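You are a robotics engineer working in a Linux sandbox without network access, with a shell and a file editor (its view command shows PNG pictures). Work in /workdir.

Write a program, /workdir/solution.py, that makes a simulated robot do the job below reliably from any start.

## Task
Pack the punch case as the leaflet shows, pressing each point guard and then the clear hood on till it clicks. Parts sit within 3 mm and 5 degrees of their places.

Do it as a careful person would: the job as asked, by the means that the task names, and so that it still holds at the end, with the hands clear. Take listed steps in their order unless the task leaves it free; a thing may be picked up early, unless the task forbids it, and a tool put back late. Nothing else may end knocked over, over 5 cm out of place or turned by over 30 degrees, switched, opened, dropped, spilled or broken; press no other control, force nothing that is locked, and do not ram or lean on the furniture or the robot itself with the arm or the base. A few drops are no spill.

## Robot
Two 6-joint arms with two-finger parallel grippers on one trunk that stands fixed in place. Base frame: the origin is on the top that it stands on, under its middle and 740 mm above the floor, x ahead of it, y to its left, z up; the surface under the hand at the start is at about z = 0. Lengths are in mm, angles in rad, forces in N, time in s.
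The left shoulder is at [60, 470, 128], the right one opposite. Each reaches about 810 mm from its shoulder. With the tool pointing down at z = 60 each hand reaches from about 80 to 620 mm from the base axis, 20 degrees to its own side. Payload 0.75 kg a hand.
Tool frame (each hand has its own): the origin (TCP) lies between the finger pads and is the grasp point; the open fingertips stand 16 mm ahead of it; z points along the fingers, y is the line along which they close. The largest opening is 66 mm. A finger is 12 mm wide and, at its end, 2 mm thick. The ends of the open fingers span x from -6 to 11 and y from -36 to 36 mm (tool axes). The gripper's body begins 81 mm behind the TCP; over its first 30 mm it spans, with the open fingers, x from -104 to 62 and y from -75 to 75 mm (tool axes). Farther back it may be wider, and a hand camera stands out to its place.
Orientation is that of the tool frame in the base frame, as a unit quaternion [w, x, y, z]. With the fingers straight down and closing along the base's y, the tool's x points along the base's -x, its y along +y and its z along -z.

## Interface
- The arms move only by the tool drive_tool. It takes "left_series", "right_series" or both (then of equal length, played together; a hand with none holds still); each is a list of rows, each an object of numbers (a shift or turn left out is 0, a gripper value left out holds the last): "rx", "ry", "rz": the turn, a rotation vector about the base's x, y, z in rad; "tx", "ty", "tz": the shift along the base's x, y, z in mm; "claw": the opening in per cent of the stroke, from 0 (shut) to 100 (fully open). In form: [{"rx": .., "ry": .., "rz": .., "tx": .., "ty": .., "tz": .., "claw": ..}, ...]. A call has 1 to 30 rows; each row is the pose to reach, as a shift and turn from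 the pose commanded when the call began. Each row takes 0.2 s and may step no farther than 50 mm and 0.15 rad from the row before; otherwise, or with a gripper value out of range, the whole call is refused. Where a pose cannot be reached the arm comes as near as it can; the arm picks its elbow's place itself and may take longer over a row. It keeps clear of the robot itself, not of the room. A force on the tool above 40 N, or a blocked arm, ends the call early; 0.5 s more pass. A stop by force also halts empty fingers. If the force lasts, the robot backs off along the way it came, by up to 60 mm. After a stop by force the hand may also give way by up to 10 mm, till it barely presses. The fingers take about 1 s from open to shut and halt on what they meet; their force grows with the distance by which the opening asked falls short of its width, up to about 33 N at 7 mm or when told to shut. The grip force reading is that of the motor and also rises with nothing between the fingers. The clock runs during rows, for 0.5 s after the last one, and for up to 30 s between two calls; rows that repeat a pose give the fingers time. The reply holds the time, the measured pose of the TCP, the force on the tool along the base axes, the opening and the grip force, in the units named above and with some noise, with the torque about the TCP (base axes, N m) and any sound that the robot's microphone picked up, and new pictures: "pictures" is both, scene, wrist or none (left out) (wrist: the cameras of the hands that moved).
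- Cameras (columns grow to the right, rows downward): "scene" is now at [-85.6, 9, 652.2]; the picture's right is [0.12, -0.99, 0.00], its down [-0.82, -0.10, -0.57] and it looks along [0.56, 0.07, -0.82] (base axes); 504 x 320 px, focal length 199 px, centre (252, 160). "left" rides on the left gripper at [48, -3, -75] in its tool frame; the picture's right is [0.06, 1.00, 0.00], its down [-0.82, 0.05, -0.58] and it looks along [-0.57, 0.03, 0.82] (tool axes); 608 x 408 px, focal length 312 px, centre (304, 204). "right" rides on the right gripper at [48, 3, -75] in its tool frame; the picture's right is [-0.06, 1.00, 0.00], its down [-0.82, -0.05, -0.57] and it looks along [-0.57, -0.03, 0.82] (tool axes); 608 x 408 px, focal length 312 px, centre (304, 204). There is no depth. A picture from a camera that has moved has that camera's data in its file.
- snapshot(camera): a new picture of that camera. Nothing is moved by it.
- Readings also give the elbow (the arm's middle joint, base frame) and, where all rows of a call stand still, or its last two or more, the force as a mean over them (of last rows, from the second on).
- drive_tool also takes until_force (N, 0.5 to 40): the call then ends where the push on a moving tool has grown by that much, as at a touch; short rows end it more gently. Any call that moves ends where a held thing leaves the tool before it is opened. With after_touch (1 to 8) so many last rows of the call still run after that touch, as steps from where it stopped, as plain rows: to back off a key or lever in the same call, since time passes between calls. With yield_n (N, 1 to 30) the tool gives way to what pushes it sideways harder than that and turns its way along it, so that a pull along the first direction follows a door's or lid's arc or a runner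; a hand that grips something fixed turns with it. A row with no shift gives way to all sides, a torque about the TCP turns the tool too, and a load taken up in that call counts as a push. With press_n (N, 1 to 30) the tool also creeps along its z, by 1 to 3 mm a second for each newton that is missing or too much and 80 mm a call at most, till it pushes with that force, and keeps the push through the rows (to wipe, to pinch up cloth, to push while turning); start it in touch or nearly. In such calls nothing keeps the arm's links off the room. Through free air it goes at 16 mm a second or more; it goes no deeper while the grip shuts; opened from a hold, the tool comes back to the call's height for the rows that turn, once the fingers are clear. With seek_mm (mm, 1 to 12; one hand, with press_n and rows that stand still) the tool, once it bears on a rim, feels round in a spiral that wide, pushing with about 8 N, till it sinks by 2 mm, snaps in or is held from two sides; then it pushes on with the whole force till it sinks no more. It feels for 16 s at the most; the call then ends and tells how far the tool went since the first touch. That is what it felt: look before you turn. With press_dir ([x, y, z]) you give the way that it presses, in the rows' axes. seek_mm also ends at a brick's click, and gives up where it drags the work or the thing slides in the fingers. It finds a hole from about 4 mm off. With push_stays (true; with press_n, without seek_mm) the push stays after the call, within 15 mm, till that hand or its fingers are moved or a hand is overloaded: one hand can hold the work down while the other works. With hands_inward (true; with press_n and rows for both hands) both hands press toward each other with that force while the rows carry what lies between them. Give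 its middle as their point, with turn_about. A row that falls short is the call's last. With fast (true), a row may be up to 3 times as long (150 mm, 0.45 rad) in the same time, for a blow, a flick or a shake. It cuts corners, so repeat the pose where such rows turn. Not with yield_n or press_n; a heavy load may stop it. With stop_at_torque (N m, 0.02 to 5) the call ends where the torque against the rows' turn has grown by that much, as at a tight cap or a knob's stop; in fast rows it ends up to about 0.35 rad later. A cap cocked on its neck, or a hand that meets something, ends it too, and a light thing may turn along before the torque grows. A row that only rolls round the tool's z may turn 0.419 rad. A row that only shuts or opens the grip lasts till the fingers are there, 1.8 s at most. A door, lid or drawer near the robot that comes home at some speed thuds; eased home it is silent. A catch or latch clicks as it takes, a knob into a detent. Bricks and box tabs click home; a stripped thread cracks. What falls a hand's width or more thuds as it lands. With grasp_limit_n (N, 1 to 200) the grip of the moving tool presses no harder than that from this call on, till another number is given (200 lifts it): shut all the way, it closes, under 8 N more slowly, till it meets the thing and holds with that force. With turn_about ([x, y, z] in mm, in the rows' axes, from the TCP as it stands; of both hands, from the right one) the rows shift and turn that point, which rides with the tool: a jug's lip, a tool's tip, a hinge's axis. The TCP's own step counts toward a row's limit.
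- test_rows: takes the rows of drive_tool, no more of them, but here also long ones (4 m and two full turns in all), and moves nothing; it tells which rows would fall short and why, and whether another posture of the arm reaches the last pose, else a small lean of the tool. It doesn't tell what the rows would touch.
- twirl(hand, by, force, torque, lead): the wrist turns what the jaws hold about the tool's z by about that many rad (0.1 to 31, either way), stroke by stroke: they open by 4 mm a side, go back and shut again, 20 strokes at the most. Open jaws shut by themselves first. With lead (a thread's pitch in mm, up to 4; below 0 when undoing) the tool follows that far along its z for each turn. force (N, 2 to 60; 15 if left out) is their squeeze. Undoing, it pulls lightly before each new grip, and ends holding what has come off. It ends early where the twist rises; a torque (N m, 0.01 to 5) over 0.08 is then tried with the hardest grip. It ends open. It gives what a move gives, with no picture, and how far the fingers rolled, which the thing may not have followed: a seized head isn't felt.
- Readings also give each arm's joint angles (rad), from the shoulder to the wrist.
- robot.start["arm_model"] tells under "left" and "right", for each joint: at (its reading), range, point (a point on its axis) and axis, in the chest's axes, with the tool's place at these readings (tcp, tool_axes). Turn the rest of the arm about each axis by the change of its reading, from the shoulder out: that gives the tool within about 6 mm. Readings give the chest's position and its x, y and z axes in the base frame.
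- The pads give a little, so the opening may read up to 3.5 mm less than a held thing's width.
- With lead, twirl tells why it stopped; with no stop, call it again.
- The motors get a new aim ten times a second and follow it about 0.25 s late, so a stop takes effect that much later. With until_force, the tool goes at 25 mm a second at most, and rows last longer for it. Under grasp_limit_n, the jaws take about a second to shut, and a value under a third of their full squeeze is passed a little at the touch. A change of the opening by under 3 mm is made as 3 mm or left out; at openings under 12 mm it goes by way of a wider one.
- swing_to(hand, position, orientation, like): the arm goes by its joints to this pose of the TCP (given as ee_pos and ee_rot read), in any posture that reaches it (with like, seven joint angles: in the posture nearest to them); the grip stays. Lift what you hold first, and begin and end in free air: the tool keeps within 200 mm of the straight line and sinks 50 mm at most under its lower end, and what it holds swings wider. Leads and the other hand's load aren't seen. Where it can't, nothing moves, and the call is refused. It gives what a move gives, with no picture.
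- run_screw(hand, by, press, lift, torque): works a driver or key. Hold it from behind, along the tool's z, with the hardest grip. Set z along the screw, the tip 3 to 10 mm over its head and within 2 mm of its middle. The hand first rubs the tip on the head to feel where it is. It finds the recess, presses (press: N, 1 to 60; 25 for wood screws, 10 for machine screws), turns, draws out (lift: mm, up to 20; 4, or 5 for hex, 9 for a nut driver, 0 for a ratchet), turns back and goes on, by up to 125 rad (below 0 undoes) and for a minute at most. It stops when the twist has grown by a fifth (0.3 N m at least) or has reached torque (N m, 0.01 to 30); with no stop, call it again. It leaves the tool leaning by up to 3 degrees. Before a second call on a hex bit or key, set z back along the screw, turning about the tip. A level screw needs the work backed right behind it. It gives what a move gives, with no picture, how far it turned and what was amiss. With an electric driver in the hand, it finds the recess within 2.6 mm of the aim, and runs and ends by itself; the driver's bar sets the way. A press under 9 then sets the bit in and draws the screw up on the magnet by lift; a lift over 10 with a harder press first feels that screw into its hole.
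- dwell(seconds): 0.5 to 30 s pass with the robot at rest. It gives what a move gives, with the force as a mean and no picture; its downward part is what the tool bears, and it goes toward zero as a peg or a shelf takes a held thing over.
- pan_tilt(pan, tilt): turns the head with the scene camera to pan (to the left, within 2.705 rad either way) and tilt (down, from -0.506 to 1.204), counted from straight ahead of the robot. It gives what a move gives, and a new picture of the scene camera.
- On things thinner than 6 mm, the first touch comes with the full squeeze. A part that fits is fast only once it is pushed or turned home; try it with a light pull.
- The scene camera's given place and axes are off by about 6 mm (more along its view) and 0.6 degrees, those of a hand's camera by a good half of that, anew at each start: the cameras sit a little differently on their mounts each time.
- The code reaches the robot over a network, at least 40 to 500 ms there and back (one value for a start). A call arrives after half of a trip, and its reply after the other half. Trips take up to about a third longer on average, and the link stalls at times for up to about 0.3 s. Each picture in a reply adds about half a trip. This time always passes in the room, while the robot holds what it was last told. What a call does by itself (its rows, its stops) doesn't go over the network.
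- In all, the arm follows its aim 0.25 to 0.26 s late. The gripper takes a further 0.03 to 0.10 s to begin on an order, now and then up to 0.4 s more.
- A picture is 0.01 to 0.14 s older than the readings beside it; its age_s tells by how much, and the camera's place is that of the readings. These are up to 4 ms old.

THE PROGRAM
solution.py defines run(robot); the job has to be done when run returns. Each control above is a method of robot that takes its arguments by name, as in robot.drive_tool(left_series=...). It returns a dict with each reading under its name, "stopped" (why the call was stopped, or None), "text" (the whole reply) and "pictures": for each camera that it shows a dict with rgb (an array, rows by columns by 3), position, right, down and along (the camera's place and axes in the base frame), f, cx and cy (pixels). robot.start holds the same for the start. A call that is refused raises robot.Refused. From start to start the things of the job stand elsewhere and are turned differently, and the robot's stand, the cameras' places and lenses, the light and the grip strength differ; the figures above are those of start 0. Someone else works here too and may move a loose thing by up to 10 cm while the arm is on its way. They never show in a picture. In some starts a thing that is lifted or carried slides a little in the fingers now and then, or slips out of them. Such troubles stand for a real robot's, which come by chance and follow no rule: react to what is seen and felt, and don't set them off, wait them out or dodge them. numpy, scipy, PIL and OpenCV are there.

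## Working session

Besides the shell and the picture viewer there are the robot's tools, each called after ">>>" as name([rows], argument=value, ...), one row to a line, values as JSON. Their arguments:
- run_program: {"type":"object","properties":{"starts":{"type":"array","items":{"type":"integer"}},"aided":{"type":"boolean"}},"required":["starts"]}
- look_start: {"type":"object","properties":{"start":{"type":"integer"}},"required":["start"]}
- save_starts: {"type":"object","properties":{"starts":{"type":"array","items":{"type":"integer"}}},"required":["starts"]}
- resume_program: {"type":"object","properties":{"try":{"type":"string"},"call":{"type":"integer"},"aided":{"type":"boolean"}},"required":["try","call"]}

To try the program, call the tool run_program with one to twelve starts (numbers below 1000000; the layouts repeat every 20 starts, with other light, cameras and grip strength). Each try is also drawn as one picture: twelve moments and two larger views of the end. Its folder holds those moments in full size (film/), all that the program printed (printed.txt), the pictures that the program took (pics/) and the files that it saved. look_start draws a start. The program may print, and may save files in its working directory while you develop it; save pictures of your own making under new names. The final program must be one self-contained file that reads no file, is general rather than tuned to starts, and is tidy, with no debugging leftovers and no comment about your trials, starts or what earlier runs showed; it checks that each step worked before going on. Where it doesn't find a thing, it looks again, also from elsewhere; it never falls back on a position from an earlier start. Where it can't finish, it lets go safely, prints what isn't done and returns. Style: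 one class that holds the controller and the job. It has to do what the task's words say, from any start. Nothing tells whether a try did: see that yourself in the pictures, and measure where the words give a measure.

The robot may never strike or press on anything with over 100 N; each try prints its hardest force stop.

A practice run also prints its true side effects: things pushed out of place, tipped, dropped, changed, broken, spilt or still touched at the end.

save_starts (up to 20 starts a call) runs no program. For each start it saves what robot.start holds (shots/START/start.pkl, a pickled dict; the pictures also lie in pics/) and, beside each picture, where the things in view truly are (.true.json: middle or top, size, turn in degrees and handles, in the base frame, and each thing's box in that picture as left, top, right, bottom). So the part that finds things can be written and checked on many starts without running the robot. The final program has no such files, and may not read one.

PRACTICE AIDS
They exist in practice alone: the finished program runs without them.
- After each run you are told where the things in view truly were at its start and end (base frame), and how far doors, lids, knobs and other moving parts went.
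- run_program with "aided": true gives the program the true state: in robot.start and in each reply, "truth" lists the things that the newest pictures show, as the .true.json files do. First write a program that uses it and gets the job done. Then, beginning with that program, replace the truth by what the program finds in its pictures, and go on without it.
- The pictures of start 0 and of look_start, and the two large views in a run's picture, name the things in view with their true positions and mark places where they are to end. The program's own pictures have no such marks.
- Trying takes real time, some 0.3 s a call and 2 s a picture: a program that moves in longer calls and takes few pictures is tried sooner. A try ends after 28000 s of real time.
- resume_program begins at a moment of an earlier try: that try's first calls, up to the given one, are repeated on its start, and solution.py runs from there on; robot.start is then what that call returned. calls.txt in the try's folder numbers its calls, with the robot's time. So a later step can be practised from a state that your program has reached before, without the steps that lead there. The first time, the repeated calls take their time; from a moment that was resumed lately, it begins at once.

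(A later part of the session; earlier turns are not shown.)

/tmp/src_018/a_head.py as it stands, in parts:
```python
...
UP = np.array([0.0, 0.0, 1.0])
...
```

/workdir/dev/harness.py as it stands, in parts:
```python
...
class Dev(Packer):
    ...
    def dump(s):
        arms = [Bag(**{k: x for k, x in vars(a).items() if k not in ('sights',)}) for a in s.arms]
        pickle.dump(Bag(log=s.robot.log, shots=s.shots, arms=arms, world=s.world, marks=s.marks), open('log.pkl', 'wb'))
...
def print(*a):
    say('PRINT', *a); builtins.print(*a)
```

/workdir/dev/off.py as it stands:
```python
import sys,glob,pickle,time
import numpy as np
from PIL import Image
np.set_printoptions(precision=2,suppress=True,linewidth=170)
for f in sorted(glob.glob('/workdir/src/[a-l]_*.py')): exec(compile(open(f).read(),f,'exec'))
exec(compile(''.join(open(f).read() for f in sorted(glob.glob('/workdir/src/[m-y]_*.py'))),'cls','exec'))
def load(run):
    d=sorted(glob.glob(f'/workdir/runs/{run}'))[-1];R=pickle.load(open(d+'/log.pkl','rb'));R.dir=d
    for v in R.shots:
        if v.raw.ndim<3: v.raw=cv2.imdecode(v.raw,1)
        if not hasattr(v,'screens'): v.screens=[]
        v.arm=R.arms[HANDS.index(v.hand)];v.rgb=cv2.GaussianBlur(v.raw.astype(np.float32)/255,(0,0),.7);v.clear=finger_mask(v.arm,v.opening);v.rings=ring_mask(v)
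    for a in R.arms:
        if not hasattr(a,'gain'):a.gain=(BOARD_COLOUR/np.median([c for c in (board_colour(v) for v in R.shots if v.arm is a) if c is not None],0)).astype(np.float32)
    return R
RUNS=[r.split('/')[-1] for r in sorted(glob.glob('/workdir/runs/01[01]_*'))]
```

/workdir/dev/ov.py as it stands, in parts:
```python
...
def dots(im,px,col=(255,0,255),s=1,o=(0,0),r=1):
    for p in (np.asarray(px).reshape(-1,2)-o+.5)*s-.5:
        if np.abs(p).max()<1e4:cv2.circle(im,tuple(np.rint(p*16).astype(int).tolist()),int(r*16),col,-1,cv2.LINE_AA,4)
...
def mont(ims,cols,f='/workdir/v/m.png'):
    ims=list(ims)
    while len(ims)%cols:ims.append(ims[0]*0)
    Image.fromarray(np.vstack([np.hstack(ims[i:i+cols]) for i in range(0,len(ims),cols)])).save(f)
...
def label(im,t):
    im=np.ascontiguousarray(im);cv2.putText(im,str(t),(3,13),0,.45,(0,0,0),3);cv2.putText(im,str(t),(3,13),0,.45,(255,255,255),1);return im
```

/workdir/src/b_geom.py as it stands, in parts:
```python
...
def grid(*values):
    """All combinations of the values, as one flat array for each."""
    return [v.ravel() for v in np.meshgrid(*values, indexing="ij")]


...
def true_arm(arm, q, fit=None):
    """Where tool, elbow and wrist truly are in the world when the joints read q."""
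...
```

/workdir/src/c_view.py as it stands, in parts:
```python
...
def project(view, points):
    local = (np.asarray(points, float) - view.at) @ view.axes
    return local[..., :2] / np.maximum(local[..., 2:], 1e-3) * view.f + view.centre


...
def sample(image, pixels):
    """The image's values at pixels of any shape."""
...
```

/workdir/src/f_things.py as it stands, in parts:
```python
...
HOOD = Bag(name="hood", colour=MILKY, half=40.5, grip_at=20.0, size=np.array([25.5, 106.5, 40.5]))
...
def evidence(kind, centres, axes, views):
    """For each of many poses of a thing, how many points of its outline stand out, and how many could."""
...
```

View /workdir/v/m.png

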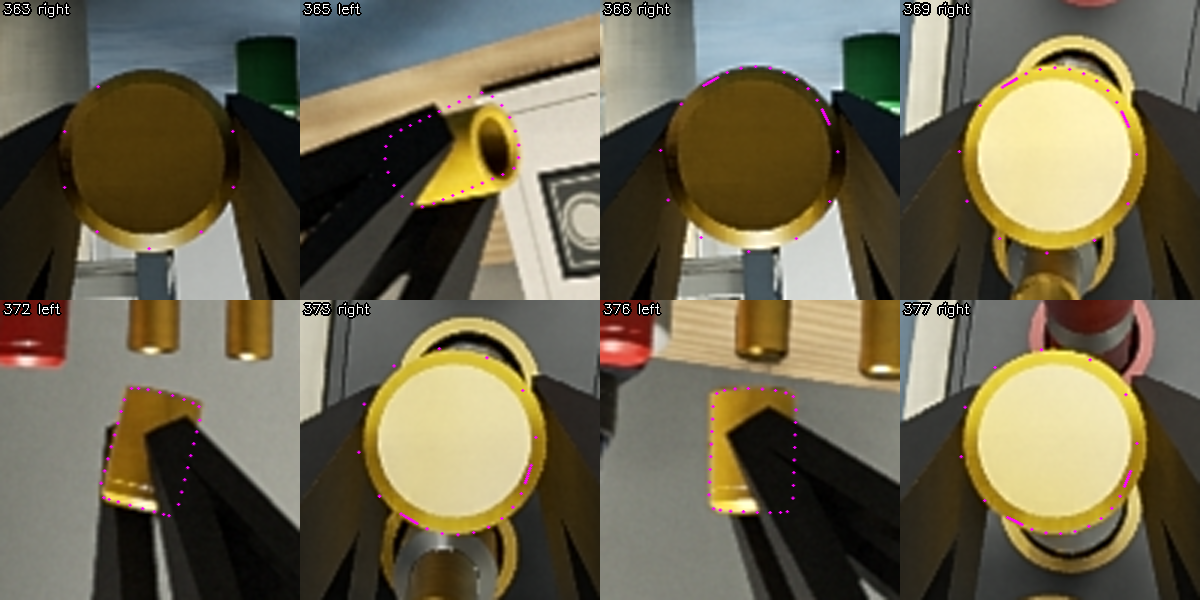

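```bash
cd /workdir/dev; cat > t76.py <<'E'
from off import *
import os
cases=[]
for run in [d.split('/')[-1] for d in sorted(glob.glob('/workdir/runs/0[12]*')) if d.split('/')[-1][:3] in('018','019','026','027','028')]:
    R=load(run);ref=None;last=-99
    for a in R.arms:a.world=R.world
    for m in R.marks:
        if m[0]!='hold' or m[2]!='hood':continue
        v=R.shots[max(m[1],key=lambda k:R.shots[k].n)];now=true_arm(v.arm,v.q,v.fit)
        if v.n-last>25: ref=((m[3]-now.tcp)@now.axes,now.axes.T@m[4])
        last=v.n
        w=Bag(**vars(v));w.arm=Bag(gain=v.arm.gain)
        cases.append((run,v.n,w,now.tcp+now.axes@ref[0],now.axes@ref[1]))
pickle.dump(cases,open('/tmp/hoodholds.pkl','wb'));print(len(cases))
E
python3 t76.py; cat > t77.py <<'E'
from off import *
cases=pickle.load(open('/tmp/hoodholds.pkl','rb'))
down=np.arange(-24,25,2.)
for run,n,v,c,ax in cases:
    e=evidence(HOOD,c-down[:,None]*UP,np.tile(ax,(len(down),1,1)),[v])[0]
    print(run[:3],run[9:],n,'best',down[e.argmax()],'at0 %.0f'%e[12],'other %.0f'%e[np.abs(down)>2].max(),' '.join('%2.0f'%x for x in e[6:]))
E
python3 t77.py
```

```text
Traceback (most recent call last):
  File "/workdir/dev/t76.py", line 5, in <module>
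    R=load(run);ref=None;last=-99
  File "/workdir/dev/off.py", line 8, in load
    d=sorted(glob.glob(f'/workdir/runs/{run}'))[-1];R=pickle.load(open(d+'/log.pkl','rb'));R.dir=d
                                                                  ~~~~^^^^^^^^^^^^^^^^^^^
FileNotFoundError: [Errno 2] No such file or directory: '/workdir/runs/018_start0/log.pkl'
Traceback (most recent call last):
  File "/workdir/dev/t77.py", line 2, in <module>
    cases=pickle.load(open('/tmp/hoodholds.pkl','rb'))
                      ~~~~^^^^^^^^^^^^^^^^^^^^^^^^^^^
FileNotFoundError: [Errno 2] No such file or directory: '/tmp/hoodholds.pkl'
```

```bash
cd /workdir/dev; sed -i "s#glob.glob('/workdir/runs/0\[12\]\*')) if#glob.glob('/workdir/runs/0[12]*')) if os.path.exists(d+'/log.pkl') and#" t76.py; python3 t76.py; python3 t77.py; df -h /workdir | tail -1; du -sh /workdir/runs
```

```text
59
019 0 47 best 8.0 at0 9 other 15 -0 -0  0 -1 -0  7  9 11  9  9 15 14  8  1  1 -1  3  4  3
019 0 49 best 10.0 at0 7 other 10  2 -0 -0 -1  1  3  7  5  6  1  7 10  7  5  2  1  2  3  3
019 0 52 best 10.0 at0 13 other 16 -1 -1 -1  1  1  2 13 12 14  9 16 16  9  6  1  0  1  2  2
019 0 56 best 2.0 at0 13 other 15  0  0  1 -1  0 14 13 15 15  7 10 12  8  5  2  0  1  1  1
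019 1 50 best 12.0 at0 7 other 16  0  0  0 -0  0  3  7  7  7  3  4  9 16 13  8  5  2 -0  1
019 1 51 best 12.0 at0 8 other 15 -0  0  0  0  2  5  8 10 10  4  8 14 15 15 11  8  2  0 -0
019 1 55 best 12.0 at0 8 other 17  1  0  0  0  2  9  8  9 11  3  9 15 17 15 11  7  2  1  0
019 1 59 best 2.0 at0 13 other 13  0  0  0  0  1 10 13 16 13  3  6  9 11  9  6  3  0 -1  0
026 14 84 best 4.0 at0 -0 other 4  1  1  3  3  0  1 -0 -2  4 -3 -2 -2  3  1  3  1 -0  2  1
026 14 85 best 8.0 at0 5 other 16  2  2  2  2  1  4  5  6  6 13 16 12  8  6  4  3  2  1  1
026 14 88 best 2.0 at0 9 other 12  2  1 -0  0 -0  6  9 12 12 11  8 10  9  5  4  1  0  2 -0
026 14 91 best 8.0 at0 6 other 10  0  0  1  1  1  3  6  8  9  7 10  9  5  2  2 -0 -1 -0  1
027 9 138 best 14.0 at0 11 other 14 -1 -0 -0 -0  2  9 11 13 13  5  4  9 11 14 12  7  1 -0 -1
027 9 139 best 2.0 at0 10 other 14  0 -0  0  0  5  9 10 14 14  8 10 13 13 13 10  5  2  1 -0
027 9 143 best 14.0 at0 10 other 14  0  0  0  0  4  7 10 14 13  6  9 13 14 14 12  6  1 -1 -0
027 9 147 best 2.0 at0 10 other 14  0  0 -0 -0  4  8 10 15 14  4  5  8 10 11  8  6  2  0 -1
028 10 425 best 0.0 at0 21 other 19  7  5  6  8 13 20 21 21 19 13  9  5  3  2  1  0  0  1  1
028 10 427 best 0.0 at0 22 other 20  7  4  8  9 16 21 22 22 20 14 10  7  4  2  1  0  1  1  1
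028 10 430 best 2.0 at0 10 other 10  3  5  5  3  4  8 10 11 10  8  8  4  2  1  1  0 -0 -0 -0
028 10 434 best 2.0 at0 14 other 12  3  4  5  4  7 13 14 14 12  9  8  4  2 -0 -4 -6 -6 -6 -6
028 10 682 best 14.0 at0 2 other 11  0  0  0 -0 -3 -1  2  3  4  2  4  4 10 11  8  6  6  5  2
028 10 683 best 12.0 at0 5 other 8  0 -0  0 -0 -1  4  5  5  6  6  2  3  8  8  6  5  4  2  1
028 10 686 best 6.0 at0 6 other 9  0  0  0 -1 -1  3  6  6  8  9  6  8  8  7  6  3  4  2  1
028 10 689 best 6.0 at0 4 other 9 -0  0  0 -1 -4  4  4  5  8  9  5  3  8  7  4  4  6  3  5
028 15 710 best 8.0 at0 -8 other 4 -2 -2 -1 -1 -1 -5 -8  1  1  4  4  3  1  4  2  0  3  4  4
028 15 711 best 6.0 at0 -6 other 11 -2 -0  0  1  1 -5 -6 -1  4 11  7  5  3  1  1  3  4  5  3
028 15 714 best 6.0 at0 -9 other 10 -0  1  0 -0 -1 -6 -9  0  9 10  4  1  1  3  3  2  6  4  5
028 15 715 best 6.0 at0 -8 other 10 -0 -1 -0 -2 -0 -5 -8  2  5 10 10  7  5  2 -1  4  5  5  4
028 15 718 best 6.0 at0 -11 other 9 -2 -1 -1  0  1 -3 -11 -4  6  9  7  4  4  3  3  3  5  4  5
028 15 722 best 8.0 at0 -11 other 6 -3  1  1 -1  0 -9 -11 -3  2  4  6  5  4  4  4  3  4  4  4
028 15 731 best -20.0 at0 -2 other 3 -0  0 -0  2  3  3 -2  1  1  3  3  1 -1  0  1  2  1  2  3
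028 15 733 best 20.0 at0 0 other 4  1  0 -0 -1  3  3  0 -2  2  1  3  2 -0  0  2  2  4  3  3
028 15 734 best -22.0 at0 0 other 5 -0  1  1  0 -0  1  0  2  1  1 -2  1  3  4  4  5  5  4  5
028 15 737 best -20.0 at0 0 other 5  2 -2 -3  0  4  2  0  0  1 -0 -0  0  0  1  3  2  1  2  1
028 15 738 best -2.0 at0 2 other 4  2  4  1 -4 -2  4  2  3  1  0 -1 -0  1  1  2  4  1  3  3
028 15 741 best -16.0 at0 2 other 4  4  1 -0  1 -2  2  2 -2 -1 -1  1  1  1  3  3  1  1  3  2
028 15 791 best 16.0 at0 1 other 11  0  0  0  0  0  1  1  2  3  1  4  7  9 11 11  9  7  6  4
028 15 794 best 14.0 at0 7 other 11  0  0  0  0 -0  4  7  9 11  7  5 10 10 11  9  5  3  1  0
028 15 797 best 14.0 at0 7 other 9  0  0  0  0  1  6  7  8  7  4  5  7  8  9  8  6  4  2  0
028 15 802 best 14.0 at0 7 other 11  0  0  0  0 -0  4  7  7  8  3  4  7  8 11  9  6  2  2  0
028 15 808 best 14.0 at0 5 other 11  0  0  0  0 -0  4  5  6  8  4  3  7  9 11  9  6  2  0 -1
028 16 629 best 14.0 at0 2 other 10 -3  1  1  4  3  2  2  5  2  0  2  5  4 10  6  1  2  2  2
028 16 630 best 12.0 at0 4 other 12  0  4  4 -4  0  6  4  8  7  6  7 11 12  9  4  3  2  0  0
028 16 633 best 2.0 at0 5 other 8  3  2 -4  2  3  2  5  9  8  8  5  8  8  6  3  2  2  0 -1
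028 16 637 best 6.0 at0 5 other 12  5  5 -3  3 -0 -2  5  8 10 12  8 11  8  4  1  1 -1 -1 -1
028 4 624 best 12.0 at0 2 other 10 -0 -0 -0  0 -1  2  2  3  2 -4 -1  5 10  8  6  1  0  1 -0
028 4 625 best 10.0 at0 7 other 13 -1 -0  0  0  1  7  7  6  7  5  8 13 13 10  9  4  0 -2 -2
028 4 629 best 12.0 at0 7 other 14  0  0 -0  0  1  7  7  7  9  3  9 14 14 10  8  4  1  0  1
028 4 630 best 12.0 at0 8 other 15 -0 -0  0  0  0  7  8  7 10  4  9 14 15 11 10  4  1  0  1
028 4 633 best 12.0 at0 6 other 13  0  0  0  0  1  7  6  7  7  3  8 12 13 10  8  3  1 -1  1
028 4 634 best 12.0 at0 7 other 15 -1 -0  0  0  0  8  7  7  7  3  8 13 15 11  9  7  2  1  0
028 4 637 best 12.0 at0 5 other 12  0  0  2  1  1  5  5  5  6  3  7 11 12 10  8  4  2  0 -1
028 4 640 best 12.0 at0 7 other 13 -0 -1 -1 -0  0  7  7 10  7  4  9 12 13  8  5  1 -1 -1 -1
028 6 646 best 6.0 at0 5 other 11 -5  1  2  0  1  0  5  6 10 11  8 10  7  6  6  5  4  5  4
028 6 647 best 10.0 at0 7 other 14  1  4  4 -4  0  7  7 12 13 12 13 14 13 10  5  2  1 -1 -1
028 6 651 best 8.0 at0 8 other 13  2  4 -3  1  4  7  8  7  9  9 13 10 12  6  4  3  1 -0 -0
028 6 652 best 10.0 at0 8 other 15  1  6  2 -1  2  4  8 10 11 13 14 15 13  8  6  3  1  1  1
028 6 655 best 8.0 at0 8 other 13 -0  4  3 -3  2  8  8 10  9 12 13 12 11  7  5  4  1  1  0
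028 6 658 best 6.0 at0 6 other 11  4 -4  0  2  0  1  6  9  9 11  9  8  9  3 -0 -0  0 -0 -1
/dev/vda        252G  7.1G   75G   9% /
5.0G	/workdir/runs
```

```bash
cd /workdir/dev; sed -i 's/cases.append((run,v.n,w,now.tcp+now.axes@ref\[0\],now.axes@ref\[1\]))/cases.append((run,v.n,w,now.tcp+now.axes@ref[0],now.axes@ref[1],now))/' t76.py; python3 t76.py; cat > t77.py <<'E'
from ov import *
cases=pickle.load(open('/tmp/hoodholds.pkl','rb'))
down=np.arange(-6,26,1.);ims=[]
for k,(run,n,v,c,ax,now) in enumerate(cases):
    side,along=grid((-1,1),np.arange(-6,6.1,1))
    top=c+HOOD.half*ax[:,2]; z=now.axes[:,2]
    mid=now.tcp+z*((top-now.tcp)@ax[:,2])/(z@ax[:,2])
    P=top+((mid-top)@ax[:,1]+along)[:,None]*ax[:,1]+side[:,None]*(HOOD.size[0])*ax[:,0]
    pts=P-down[:,None,None]*UP
    inner,outer=(sample(v.rgb,project(v,pts+w*UP)).mean(-1) for w in(-1.2,1.2))
    e=np.log((inner+.04)/(outer+.04)).mean(1)
    print(run[:3],run[9:],n,'best',down[e.argmax()],' '.join('%2.0f'%(10*x) for x in e))
    if k%5==0:
        im=v.raw.copy();dots(im,project(v,P),(255,0,0));dots(im,project(v,P-10*UP),(0,255,0));ims.append(label(im[60:330,100:500],run+' %d'%n))
mont(ims,3)
E
python3 t77.py
```

```text
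59
019 0 47 best 0.0 -0 -1 -2 -1 -0  7  9  6  1 -0  0  0  0  2  2  2  1  0  0  0  0  0 -0 -0 -0  0  0  0  0  0  0  0
019 0 49 best 0.0 -1 -2 -1 -1 -0  7 11  7  1  0  0  0  1  2  2  1  1  1  0  0  0 -0 -0 -0  0  0  0  0  0  0  0  0
019 0 52 best 0.0 -1 -1 -1 -1 -0  7 10  7  1  0  0  0  1  2  2  1  1  1  0  0  0 -0 -0 -0  0  0  0  0  0  0  0  0
019 0 56 best 0.0 -1 -1 -1 -1 -0  6  9  5  1  0  0  0  1  2  2  2  1  1  0 -0 -0 -0 -0 -0  0  0  0  0  0  0  0  0
019 1 50 best 0.0 -0 -1 -1 -0  0  6 11  8  2  1  0 -0 -0  0  0  1  1  2  1  1  1  0  0  0  0  0 -0 -0  0 -0 -0 -0
019 1 51 best 0.0 -1 -0 -1 -1 -0  6 11  8  2  1 -0 -0  0  0  0  1  1  1  1  1  1  0  0  0  0  0  0  0  0 -0 -0 -0
019 1 55 best 0.0 -0 -0 -0 -0 -1  5 11  9  3  1  0  0  0  0  0  1  1  2  1  1  1  0  0  0  0  0  0  0  0 -0 -0 -0
019 1 59 best 0.0 -1 -1 -1 -1 -0  6 11  9  2  1  0  0  0  0 -0  1  1  1  1  1  1  0  0  0  0  0  0  0  0 -0 -0 -0
026 14 84 best 0.0 -1 -1 -1 -1 -1  6  9  7  1  0  0  0  0  1  2  1  1  1  1  0 -0  0  0  0  0  0  0  0  0  0  0  0
026 14 85 best 0.0 -1 -1 -1 -2 -1  8 11  7  1  0 -0 -0 -0  2  3  2  1  1  0 -1 -0  0  0  0 -0 -0  0  0  0  0  0  0
026 14 88 best 0.0 -1 -2 -0  1  0  7  9  7  1  0 -0 -0 -0  2  3  2  1  1  0 -1 -0  0  0 -0 -0 -0  0  0  0  0  0  0
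026 14 91 best 0.0 -1 -2 -2 -2 -1  6  9  7  1  0 -0 -0 -0  1  2  1  1  1  1  0  0  0  0  0  0  0  0  0  0  0  0  0
027 9 138 best 0.0  0  0  0 -0  2 11 14  7  2  1  0  0  0  0 -0 -0  1  1  2  1  1  0  0  0  0  0  0  0  0 -0 -0 -0
027 9 139 best 0.0  0  0  0 -0  2 10 13  7  2  1  0  0  0  0  0  0  1  1  1  1  1  0  0  0  0  0  0  0  0 -0 -0 -0
027 9 143 best 0.0  0  0  0  0  2 10 13  7  2  1  0  0  0  0  0  0  1  1  2  1  1  0  0  0  0  0  0  0  0 -0 -0 -0
027 9 147 best 0.0 -0 -0 -0 -0  2 10 13  7  2  1  0  0  0  0  0  0  1  1  1  1  1  0  0  0  0  0  0  0 -0 -0 -0 -0
028 10 425 best 0.0  0  0 -0  0  1  2  2  1  1  0  0  0  0  0  0  0  0  0  0  0  0  0  0  0  0  0  0  0  0  0  0  0
028 10 427 best 0.0  0  0  0  0  1  2  2  1  1  0  0  0  0  0  0  0  0  0  0  0  0  0  0  0  0  0  0  0 -0 -0 -0 -0
028 10 430 best -1.0  0  0  0  0  1  1  1  1  1  0  0  0  0  0  0  0  0  0  0  0  0  0  0  0  0  0  0  0  0  0  0  0
028 10 434 best -1.0  0  0  0  0  1  1  1  1  1  0  0  0  0  0  0 -0 -0 -0  0  0  0  0  0  0  0 -0 -0 -0 -0 -0  0  0
028 10 682 best -1.0  0  0  0  0  5 11 10  4  1  1  1  1  1  0  0  0  1  1  0  0  1  1  1  0  0  0  0  0  0  0 -0 -0
028 10 683 best 0.0  0  0  0  0  4 10 11  5  1  1  1  1  1  0  0  0  1  1  1  1  1  1  0  0  0  0  0  0  0 -0 -0 -0
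028 10 686 best 0.0  0  0  0  0  4 11 11  5  1  1  1  1  1  0  0  0  1  1  1  1  1  1  0  0  0  0  0  0  0  0 -0 -0
028 10 689 best 0.0  0  0  0 -0  5 12 12  4  1  1  1  1  1  0  0  0  1  1  0  0  1  1  1  0  0  0  0  0  0  0 -0 -0
028 15 710 best 0.0 -2 -2 -2 -2 -0  8  9  1  0  0  1  3  3  2  0  0  0  0  0  0  0 -0  0  0  0  1  1  0  0  0  0  0
028 15 711 best 0.0 -2 -2 -1 -2  0 10 10  1 -0  0  1  3  4  2  0  0  0  0  0  0  0 -0 -1  0  1  1  1  1  0 -0 -0  0
028 15 714 best -1.0 -1 -1 -2 -3  1 10 10  1  0 -0  1  3  4  2  1  0  0  1  1  1  0 -1 -1 -0  0  0  0  0  0 -0 -0 -0
028 15 715 best -1.0 -2 -2 -3 -2  1 10  9  1  0  0  1  3  4  2  1  0  0  0  0  0 -0 -0 -0  0  1  1  1  1  0 -0 -0  0
028 15 718 best 0.0 -2 -2 -1 -2  1 10 10  1 -0 -0  1  3  4  2  1  0  0  0  0  1  1 -1 -1 -0  0  0  0  0  0  0 -0 -0
028 15 722 best 0.0 -2 -2 -2 -3  0 10 10  1 -0  0  1  3  4  2  1  0  0  0  1  1  1 -0 -1 -0  0  0  0  0  0  0  0  0
028 15 731 best -3.0 -3 -1  5  6  2  1  2  2  2  0 -1 -0  0  0  1  1  0 -0 -0 -0 -1 -0  0  1  0  0  1  0  0  0  0  0
028 15 733 best -3.0 -3 -1  5  7  3  0  1  2  2  0 -0 -0  0  0  1  0  0  0  0 -0 -1 -0 -0  0  1  0  0  0  0  0  0  0
028 15 734 best -3.0 -2 -1  5  7  3  0  1  2  2  0 -0 -0  0  0  0  0  0  0 -0 -0  0  0 -0 -0  0  0 -0 -1 -1 -0  0  0
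028 15 737 best -3.0 -3 -1  5  7  4  1  1  2  2  0 -0  0  0  0  0 -0 -0 -0 -0 -0 -0  0  1  1  1  1  1  0 -0 -0 -0 -0
028 15 738 best -3.0 -3 -1  5  7  3  1  2  3  2  0 -0  0  0  0  0  0  0 -0 -1 -1 -0  0  0  0  1  1  1  1  0  0  1  0
028 15 741 best -3.0 -2 -0  5  8  4  1  1  2  2  0 -0  0  0  0  0 -0 -0 -0 -0 -0 -0 -0  0  0  1  0  0  0 -0 -0 -0 -0
028 15 791 best 0.0 -0 -0  0  0  4 12 15  8  3  1  1  0  0  0  0  0  1  1  1  1  1  0  0  0  0  0  0  0  0  0  0 -0
028 15 794 best 0.0 -0  0  0  0  2  9 13  8  3  1  1  0  0  0  0  0  1  1  1  1  1  0  0  0  0  0  0  0 -0  0  0  0
028 15 797 best 0.0 -0 -0  0  0  2  9 13  8  3  1  1  0  0  0  0  0  1  1  1  1  1  0  0  0  0  0  0  0  0  0  0  0
028 15 802 best 0.0 -0 -0  0 -0  3 11 14  7  3  1  1  0  0  0  0  0  1  1  1  1  1  0  0  0  0  0  0  0  0  0 -0 -0
028 15 808 best 0.0 -1 -0 -0 -0  2 10 13  9  3  1  1  0  0  0  0  0  0  1  2  1  1  0  0  0  0  0  0  0  0  0 -0 -0
028 16 629 best 1.0 -2 -1  0  0  0  3  8  8  3  1  0  0  0  0  0  1  1  2  2  1  1  0  0  0  0  0  0  0  0  0  0  0
028 16 630 best 0.0 -0 -0 -1 -1 -1  4  9  8  3  1  0  0 -0 -0  0  1  1  1  1  1  1  0  0  0  0  0  0  0  0  0  0  0
028 16 633 best 0.0 -1 -1 -0 -1 -1  4  9  8  3  1  0  0  0 -0  0  1  1  1  1  1  1  0  0  0  0  0  0  0  0  0  0  0
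028 16 637 best 0.0 -1 -0 -1 -1 -1  4 10  9  3  1  0  0 -0 -0  0  1  1  1  1  1  1  0  0  0  0  0  0  0  0  0  0  0
028 4 624 best 0.0 -0 -0 -1 -1 -1  7 12 10  2  1  0  0  0  0  0  1  2  2  2  1  0  0  0  0  0  0  0  0 -0 -0 -0  0
028 4 625 best 0.0 -1 -1 -1 -1 -1  7 12 10  2  1  0  0  0  0  1  2  1  1  2  1  1  0  0  0 -0 -0 -0 -0 -0 -0 -0  0
028 4 629 best 0.0 -1 -1 -1 -0 -1  8 13 10  2  1  0  0  0  0  1  2  1  1  2  1  0  0  0  0  0 -0  0  0 -0 -0 -0  0
028 4 630 best 0.0 -1 -0 -0 -1 -1  7 13 11  2  1  0  0  0  0  1  2  1  1  1  1  1  0  0  0  0  0  0 -0 -0 -0 -0 -0
028 4 633 best 0.0 -1 -1 -1 -1 -0  7 12 10  3  1  0  0  0  0  1  2  1  1  2  1  1  0  0  0  0  0 -0 -0 -0 -0 -0 -0
028 4 634 best 0.0 -0 -1 -1 -1 -1  6 12 10  3  1  0  0  0  0  1  2  1  0  1  2  1  0  0  0  0 -0 -0 -0 -0 -0 -0  0
028 4 637 best 0.0 -1 -1 -0 -0 -1  6 12 11  2  1  0  0  0  0  1  2  1  1  2  1  1  0  0  0  0 -0 -0 -0 -0 -0 -0 -0
028 4 640 best 0.0 -0 -0 -1 -1 -1  7 13 11  2  1  0  0  0  0  1  1  1  1  2  1  0  0  0  0  0  0  0 -0 -0 -0 -0 -0
028 6 646 best 0.0 -0 -0 -0 -1  0  7 11  7  2  1  0 -0 -0 -0  0  1  2  1  1  1  0  0  0  0  0  0  0  0  0  0  0  0
028 6 647 best 0.0 -0 -0 -0 -0 -0  7 10  7  2  1  0  0  0 -0  0  1  2  1  1  1  0  0  0  0  0  0  0  0  0  0  0  0
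028 6 651 best 0.0 -0 -1 -1 -0 -0  7 11  8  2  1  0  0  0 -0  0  1  2  1  1  1  0  0  0  0  0  0  0  0  0  0  0  0
028 6 652 best 0.0 -1 -0 -0 -0  0  7 11  7  2  1  0  0  0 -0  1  1  1  1  1  1  0  0  0  0  0  0  0  0  0  0  0  0
028 6 655 best 0.0 -1 -1 -1 -1  0  7 11  7  2  1  0  0  0 -0  1  1  1  1  1  1  0  0  0  0  0  0  0  0  0  0  0  0
028 6 658 best 0.0 -1 -1 -1 -1 -0  7 11  8  2  1  0  0  0 -0  0  1  1  1  1  1  1  0  0  0  0  0  0  0  0  0  0  0
```

```bash
cd /workdir; cat dev/sub.py; cat src/g_find.py
```

```text
def sub(f,a,b,n=1):
    f='/workdir/'+f; s=open(f).read(); assert s.count(a)>=1,(f,a); open(f,'w').write(s.replace(a,b) if n==0 else s.replace(a,b,n))
def between(f,a,z,b):
    """replace from marker a up to (not including) marker z"""
    f='/workdir/'+f; s=open(f).read(); i=s.index(a); j=s.index(z,i) if z else len(s); open(f,'w').write(s[:i]+b+s[j:])


# ---------------------------------------------------------------- finding things

def views_of(point, views, blockers, count):
    """The nearest few pictures that show this point."""
    views = [view for view in views if visible(view, point[None], blockers)[0]]
    return sorted(views, key=lambda view: norm(view.at - point))[:count]


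def freshness(ways, point, views):
    """How far each of these directions from a point is from those of the pictures, up to a limit."""
    return np.min([np.full(len(ways), 0.8)] + [angle(ways, view.at - point) for view in views], 0)


def summits(height, least, size):
    """Indices of the local highs of a map, the highest first."""
    tops = np.argwhere((height >= cv2.dilate(height, np.ones((size, size)))) & (height > least))
    return tops[np.argsort(-height[tuple(tops.T)])]


def find_leaflet(views):
    """The leaflet, by its lower edge and its sides."""
    def poses(x, y, yaw):
        axes = rot_z(yaw * DEG) @ rot_y(30 * DEG)
        return np.c_[x, y, 0 * x + 2] + LEAFLET.size[2] * axes[..., 2], axes

    x, y, yaw = grid(np.arange(150, 290, 2.5), [0.0], np.arange(-12, 12.1, 1))
    best = likeness(LEAFLET, *poses(x, y, yaw), views).argmax()
    along, x, yaw = grid(np.arange(-130, 131, 2.5), x[best] + np.array([-2, 0, 2]), yaw[best] + np.array([-0.7, 0, 0.7]))
    centres, axes = poses(x - along * np.sin(yaw * DEG), along, yaw)
    best = likeness(LEAFLET, centres, axes, views).argmax()
    leaflet = new_thing(LEAFLET, centres[best], axes[best])
    return fit_pose(leaflet, views, spread_of([0.2, 0.2, 2], [4, 4, 0.5]), (4, 3, 2), FIXTURES)


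def hood_near(centre, yaw, lying, views, blockers):
    """The hood, standing or on its side, near this pose; or None. Which way it opens is left open."""
    near, half = views_of(centre + 12 * UP, views, blockers, 8), HOOD.size[0 if lying else 2]

    def poses(centre, yaw, way, shift, turned):
        centres = centre * [1, 1, 0] + shift[:, None] * rot_z(yaw)[:, way]
        centres[:, 2] = ground(centres, [BOARD]) + half
        axes = rot_z(yaw + turned) @ rot_y(lying * np.pi / 2)
        corners = centres[:, None] + HOOD.edges[0, ::6] @ back(axes)
        free = np.min([gap_to(solid, corners).min(-1) for solid in off_floor(blockers)], 0) > -4
        return centres, axes, likeness(HOOD, centres, axes, near) * free

    found = []
    for reach, far, step, swing in ((30, 30, 1.5, 6), (8, 120, 1.5, 3), (6, 8, 1, 3)) if near else ():
        along = np.arange(-far, far + 0.1, step)
        shift, turned = np.meshgrid(np.arange(-reach, reach + 0.1, step), np.linspace(-swing, swing, 17) * DEG)
        scores = poses(centre, yaw, 0, shift.ravel(), turned.ravel())[2].reshape(shift.shape)
        for i, j in [(8, shift.shape[1] // 2), *summits(np.float32(scores), 0.05, 5)[:2]]:
            centres, axes, likely = poses(centre + shift[i, j] * heading(yaw), yaw + turned[i, j], 1, along, 0 * along)
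            hood = new_thing(HOOD, centres[likely.argmax()], axes[0])
            fit_pose(hood, views, spread_of([0.3, 0.3, 2], [3, 3, 0.5]), (3, 2, 1.5, 1.5), blockers)
            hood.support += likeness(HOOD, hood.centre[None], hood.axes[None], near)[0]
            found.append(hood)
        found.sort(key=lambda hood: -hood.support)
        centre, yaw = found[0].centre, lengthwise(found[0])
    return found[0] if found and found[0].support > 0.58 else None


def find_hood(views, leaflet, blockers):
    """The hood, as a milky block with edges; or None."""
    step = 3.0
    x, y = np.arange(-360, 330, step), np.arange(-500, 501, step)
    around = np.stack(grid(*[np.arange(-42, 43) * step] * 2), -1).reshape(85, 85, 2)
    yaws, found = np.arange(-90, 90, 2) * DEG, []
    for lying in (False, True):
        half = HOOD.size[::-1] if lying else HOOD.size
        points = np.stack(grid(x, y, [2 * half[2] + 6]), -1).reshape(len(x), len(y), 3)
        votes = np.array([shares(balanced(view, project(view, points)))[..., MILKY] for view in views])
        seen = np.array([in_sight(view, project(view, points)) for view in views])
        milky = (((votes * seen).sum(0) / (seen.sum(0) + 0.7)) ** 2).astype(np.float32)
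        milky[(points - leaflet.centre) @ leaflet.axes[:, 0] > -25] = 0.3
        matches = []
        for yaw in yaws:
            beyond = (np.abs(around @ rot_z(yaw)[:2, :2]) - half[:2]).max(-1)
            inside, border = beyond < 0, (beyond > 3) & (beyond < 18)
            pattern = inside / inside.sum() - 0.7 * border / border.sum()
            matches.append(cv2.matchTemplate(milky, pattern.astype(np.float32), cv2.TM_CCORR))
        for i, j in summits(np.max(matches, 0), 0.1, 11)[:2]:
            centre, yaw = np.array([x[i + 42], y[j + 42], half[2]]), yaws[np.array(matches)[:, i, j].argmax()]
            found.append(hood_near(centre, yaw, lying, views, blockers))
    return max(filter(None, found), key=lambda hood: hood.support, default=None)


def closed_side(hood, views, blockers):
    """Positive if the z of a hood that lies on its side points to its closed side.

    Seen through the open side, the board's blue is dulled by one wall and not by two.
    """
    points, votes = np.stack(grid(np.arange(-106, 147, 2.5), np.arange(-286, 287, 2.5), [BOARD_TOP]), -1), 0.0
    points = points[(ground(points) == BOARD_TOP) & (gap_to(solids_of(hood)[0], points) < 70)]
    for view in views:
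        seen = points[visible(view, points, blockers)]
        blue, beyond = balanced(view, project(view, seen)) @ [-1, 0, 1], seen + 3 * unit(seen - view.at)

        def behind(at, half):
            return hides(box(hood.centre + at * (HOOD.half - 1) * hood.axes[:, 2], half, hood.axes), view.at, beyond)

        rims = [behind(way, HOOD.size * [1, 1, 0] + 3.5) for way in (-1, 1)]
        bare, walled = ~behind(0, HOOD.size + 4), behind(0, HOOD.size - [0, 4, 4]) & ~rims[0] & ~rims[1]
        for way, far_rim in zip((1, -1), rims):
            side = behind(way, HOOD.size - [4.5, 4.5, 40]) & ~far_rim
            if min(side.sum(), bare.sum(), walled.sum()) > 25:
                clearer = (np.median(blue[side]) - np.median(blue[walled])) / max(np.median(blue[bare]), 0.05)
                votes -= way * np.clip(clearer - 0.02, -0.04, 0.04) * min(side.sum(), 200)
    return votes


def rest_poses(kind, spot, tilt):
    """Poses in which a part may rest at this tilt, with its first piece near the spot."""
    yaws = np.arange(0, 1 if tilt == 0 else 180 if tilt == 90 and kind not in PUNCHES else 360, 15) * DEG
    dx, dy, yaw = grid(*[np.arange(-15, 15.1, 3) if kind is CANISTER else np.arange(-7.5, 7.6, 2.5)] * 2, yaws)
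    axes = rot_z(yaw) @ rot_y(tilt * DEG)
    centres = np.c_[spot[0] + dx, spot[1] + dy, 0 * dx] - kind.pieces[0][2] * axes[..., 2] * [1, 1, 0]
    below = centres - (0 < tilt < 90) * kind.half * axes[..., 2]
    floor = ground(below, [BOARD] if kind in PUNCHES and tilt == 0 else FIXTURES)
    centres[:, 2] = floor + kind.half * np.cos(tilt * DEG) + kind.radius * np.sin(tilt * DEG)
    return centres, axes


def can_rest(kind, centres, axes, solids):
    """False for poses in which a part would cut into a solid, or lean on nothing."""
    along, points = skin_of(kind)[:, 2], centres[:, None] + skin_of(kind) @ back(axes)
    in_rack = (gap_to(RACK, centres - kind.half * axes[..., 2]) < 0) & (axes[:, 2, 2] > 0.95) & (kind in PUNCHES)
    gaps = np.min([gap_to(solid, points) + 99 * (in_rack[:, None] & (solid is RACK)) for solid in solids], 0)
    rise = axes[:, 2, 2:]
    held_up = np.where(along * rise >= 0, gaps, 99).min(1) < 4
    return (gaps.min(1) > -4) & (held_up | (np.abs(rise[:, 0]) > 0.97) | (np.abs(rise[:, 0]) < 0.2))


def identify(spot, options, views, solids):
    """The part, of these kinds at these tilts, that best explains the pictures near a spot; or None."""
    views, tries = views_of(spot, views, solids, 6), []
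    near = [solid for solid in solids if gap_to(solid, spot) < 90 or solid is TABLE]
    for kind, tilt in options if views else ():
        centres, axes = rest_poses(kind, spot, tilt)
        able = can_rest(kind, centres, axes, near)
        if not able.any():
            continue
        centres, axes, flat = centres[able], axes[able], tilt in (0, 90)
        scores = likeness(kind, centres, axes, views[:4])
        other_way = scores * (axes[:, :, 2] @ axes[scores.argmax(), :, 2] < 0.5)
        for some in (scores, other_way):
            if some.max() > max(0.15, 0.7 * scores.max()):
                part = new_thing(kind, centres[some.argmax()], axes[some.argmax()])
                fit_pose(part, views, spread_of([0.4, 0.4, 10], [4, 4, 0.7]) if flat else spread_of(12, 4), (4, 2.5, 1.5, 1), solids)
                if can_rest(kind, part.centre[None], part.axes[None], near)[0]:
                    part.support -= 0.06 * (not flat)
                    tries.append(part)
    return max((part for part in tries if part.support > 0.35), key=lambda part: part.support, default=None)


def rests(kinds, *tilts):
    return [(kind, tilt) for kind in kinds for tilt in tilts]


# What to look for in each colour at each height over the ground, and at which tilts it may rest.
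LAYERS = [(RED, 9, rests(GUARDS[:1], 0, 50, 90)), (GREEN, 11, rests(GUARDS[2:], 0, 50, 90)),
          (YELLOW, 55, rests(PUNCHES, 0)), (YELLOW, 10, rests(GUARDS[1:2], 0, 50, 90) + rests(PUNCHES, 90)),
          (WHITE, 20, rests([CANISTER], 0, 60, 90))]


def paint_out(views, thing):
    """Copies of the pictures in which a part's own pixels no longer count."""
    copies = [Bag(**{**vars(view), "clear": view.clear.copy()}) for view in views]
    for view in copies:
        if depth(view, thing.centre) > 60:
            points = outline(thing.kind, thing.centre, thing.axes, view.at)[0]
            cv2.fillConvexPoly(view.clear, cv2.convexHull(np.int32(np.rint(project(view, points)))), 0)
    return copies


def spots_of(colour, height, views, blockers):
    """The places at this height over the ground on whose colour the pictures agree."""
    x, y = np.arange(-300, 240, 3.0), np.arange(-460, 461, 3.0)
    points = np.stack(grid(x, y, [height]), -1)
    points[:, 2] += ground(points, [BOARD] if height > 50 else FIXTURES)
    votes = np.array([shares(balanced(view, project(view, points)))[:, colour] for view in views])
    some = (votes > 0.5).any(0)
    gaps = np.min([gap_to(solid, points[some]) for solid in blockers if solid is not RACK], 0)
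    some[some] = gaps > (7 if colour == WHITE else 3)
    if colour == WHITE:
        some &= votes.sum(0) > 0.4 * sum(in_sight(view, project(view, points)) for view in views)
    seen = np.array([visible(view, points[some], blockers) for view in views])
    agree = np.zeros(len(points), np.float32)
    agree[some] = (votes[:, some] * seen).sum(0) / (seen.sum(0) + 0.4)
    agree = agree.reshape(len(x), len(y))
    agree = cv2.GaussianBlur(agree, (0, 0), 2.0 if colour == WHITE else 0.9) - 0.5 * cv2.GaussianBlur(agree, (0, 0), 7)
    return [points[i * len(y) + j] for i, j in summits(agree, 0.27, 5)[:14]]


def find_parts(views, solids):
    """The parts that the pictures show among the solids that are known."""
    def taken(point, things):
        return any(gap_to(solid, point) < 3 for thing in things for solid in solids_of(thing))

    sure, doubtful = [], []
    for colour, height, options in LAYERS:
        blockers = solids + [solid for thing in sure for solid in solids_of(thing)]
        for spot in spots_of(colour, height, views, blockers):
            part = None if taken(spot, sure) else identify(spot, options, views, blockers)
            if part:
                (sure if part.support > 0.65 else doubtful).append(part)
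    found = []
    for part in sorted(sure + doubtful, key=lambda part: -part.support * part.sought ** 0.2):
        support, blockers = part.support, solids + [solid for thing in found for solid in solids_of(thing)]
        fit_pose(part, views_of(part.centre, views, solids, 6), spread_of(0.3, 0.3), (1,), blockers)
        part.support = min(support, part.support)
        least = 0.6 if gap_to(BLOCK, part.centre) < 13 else 0.5 if part.kind is CANISTER else 0.38
        if part.support > least and not taken(part.centre, found):
            found.append(part)
            views = paint_out(views, part)
    return found
```

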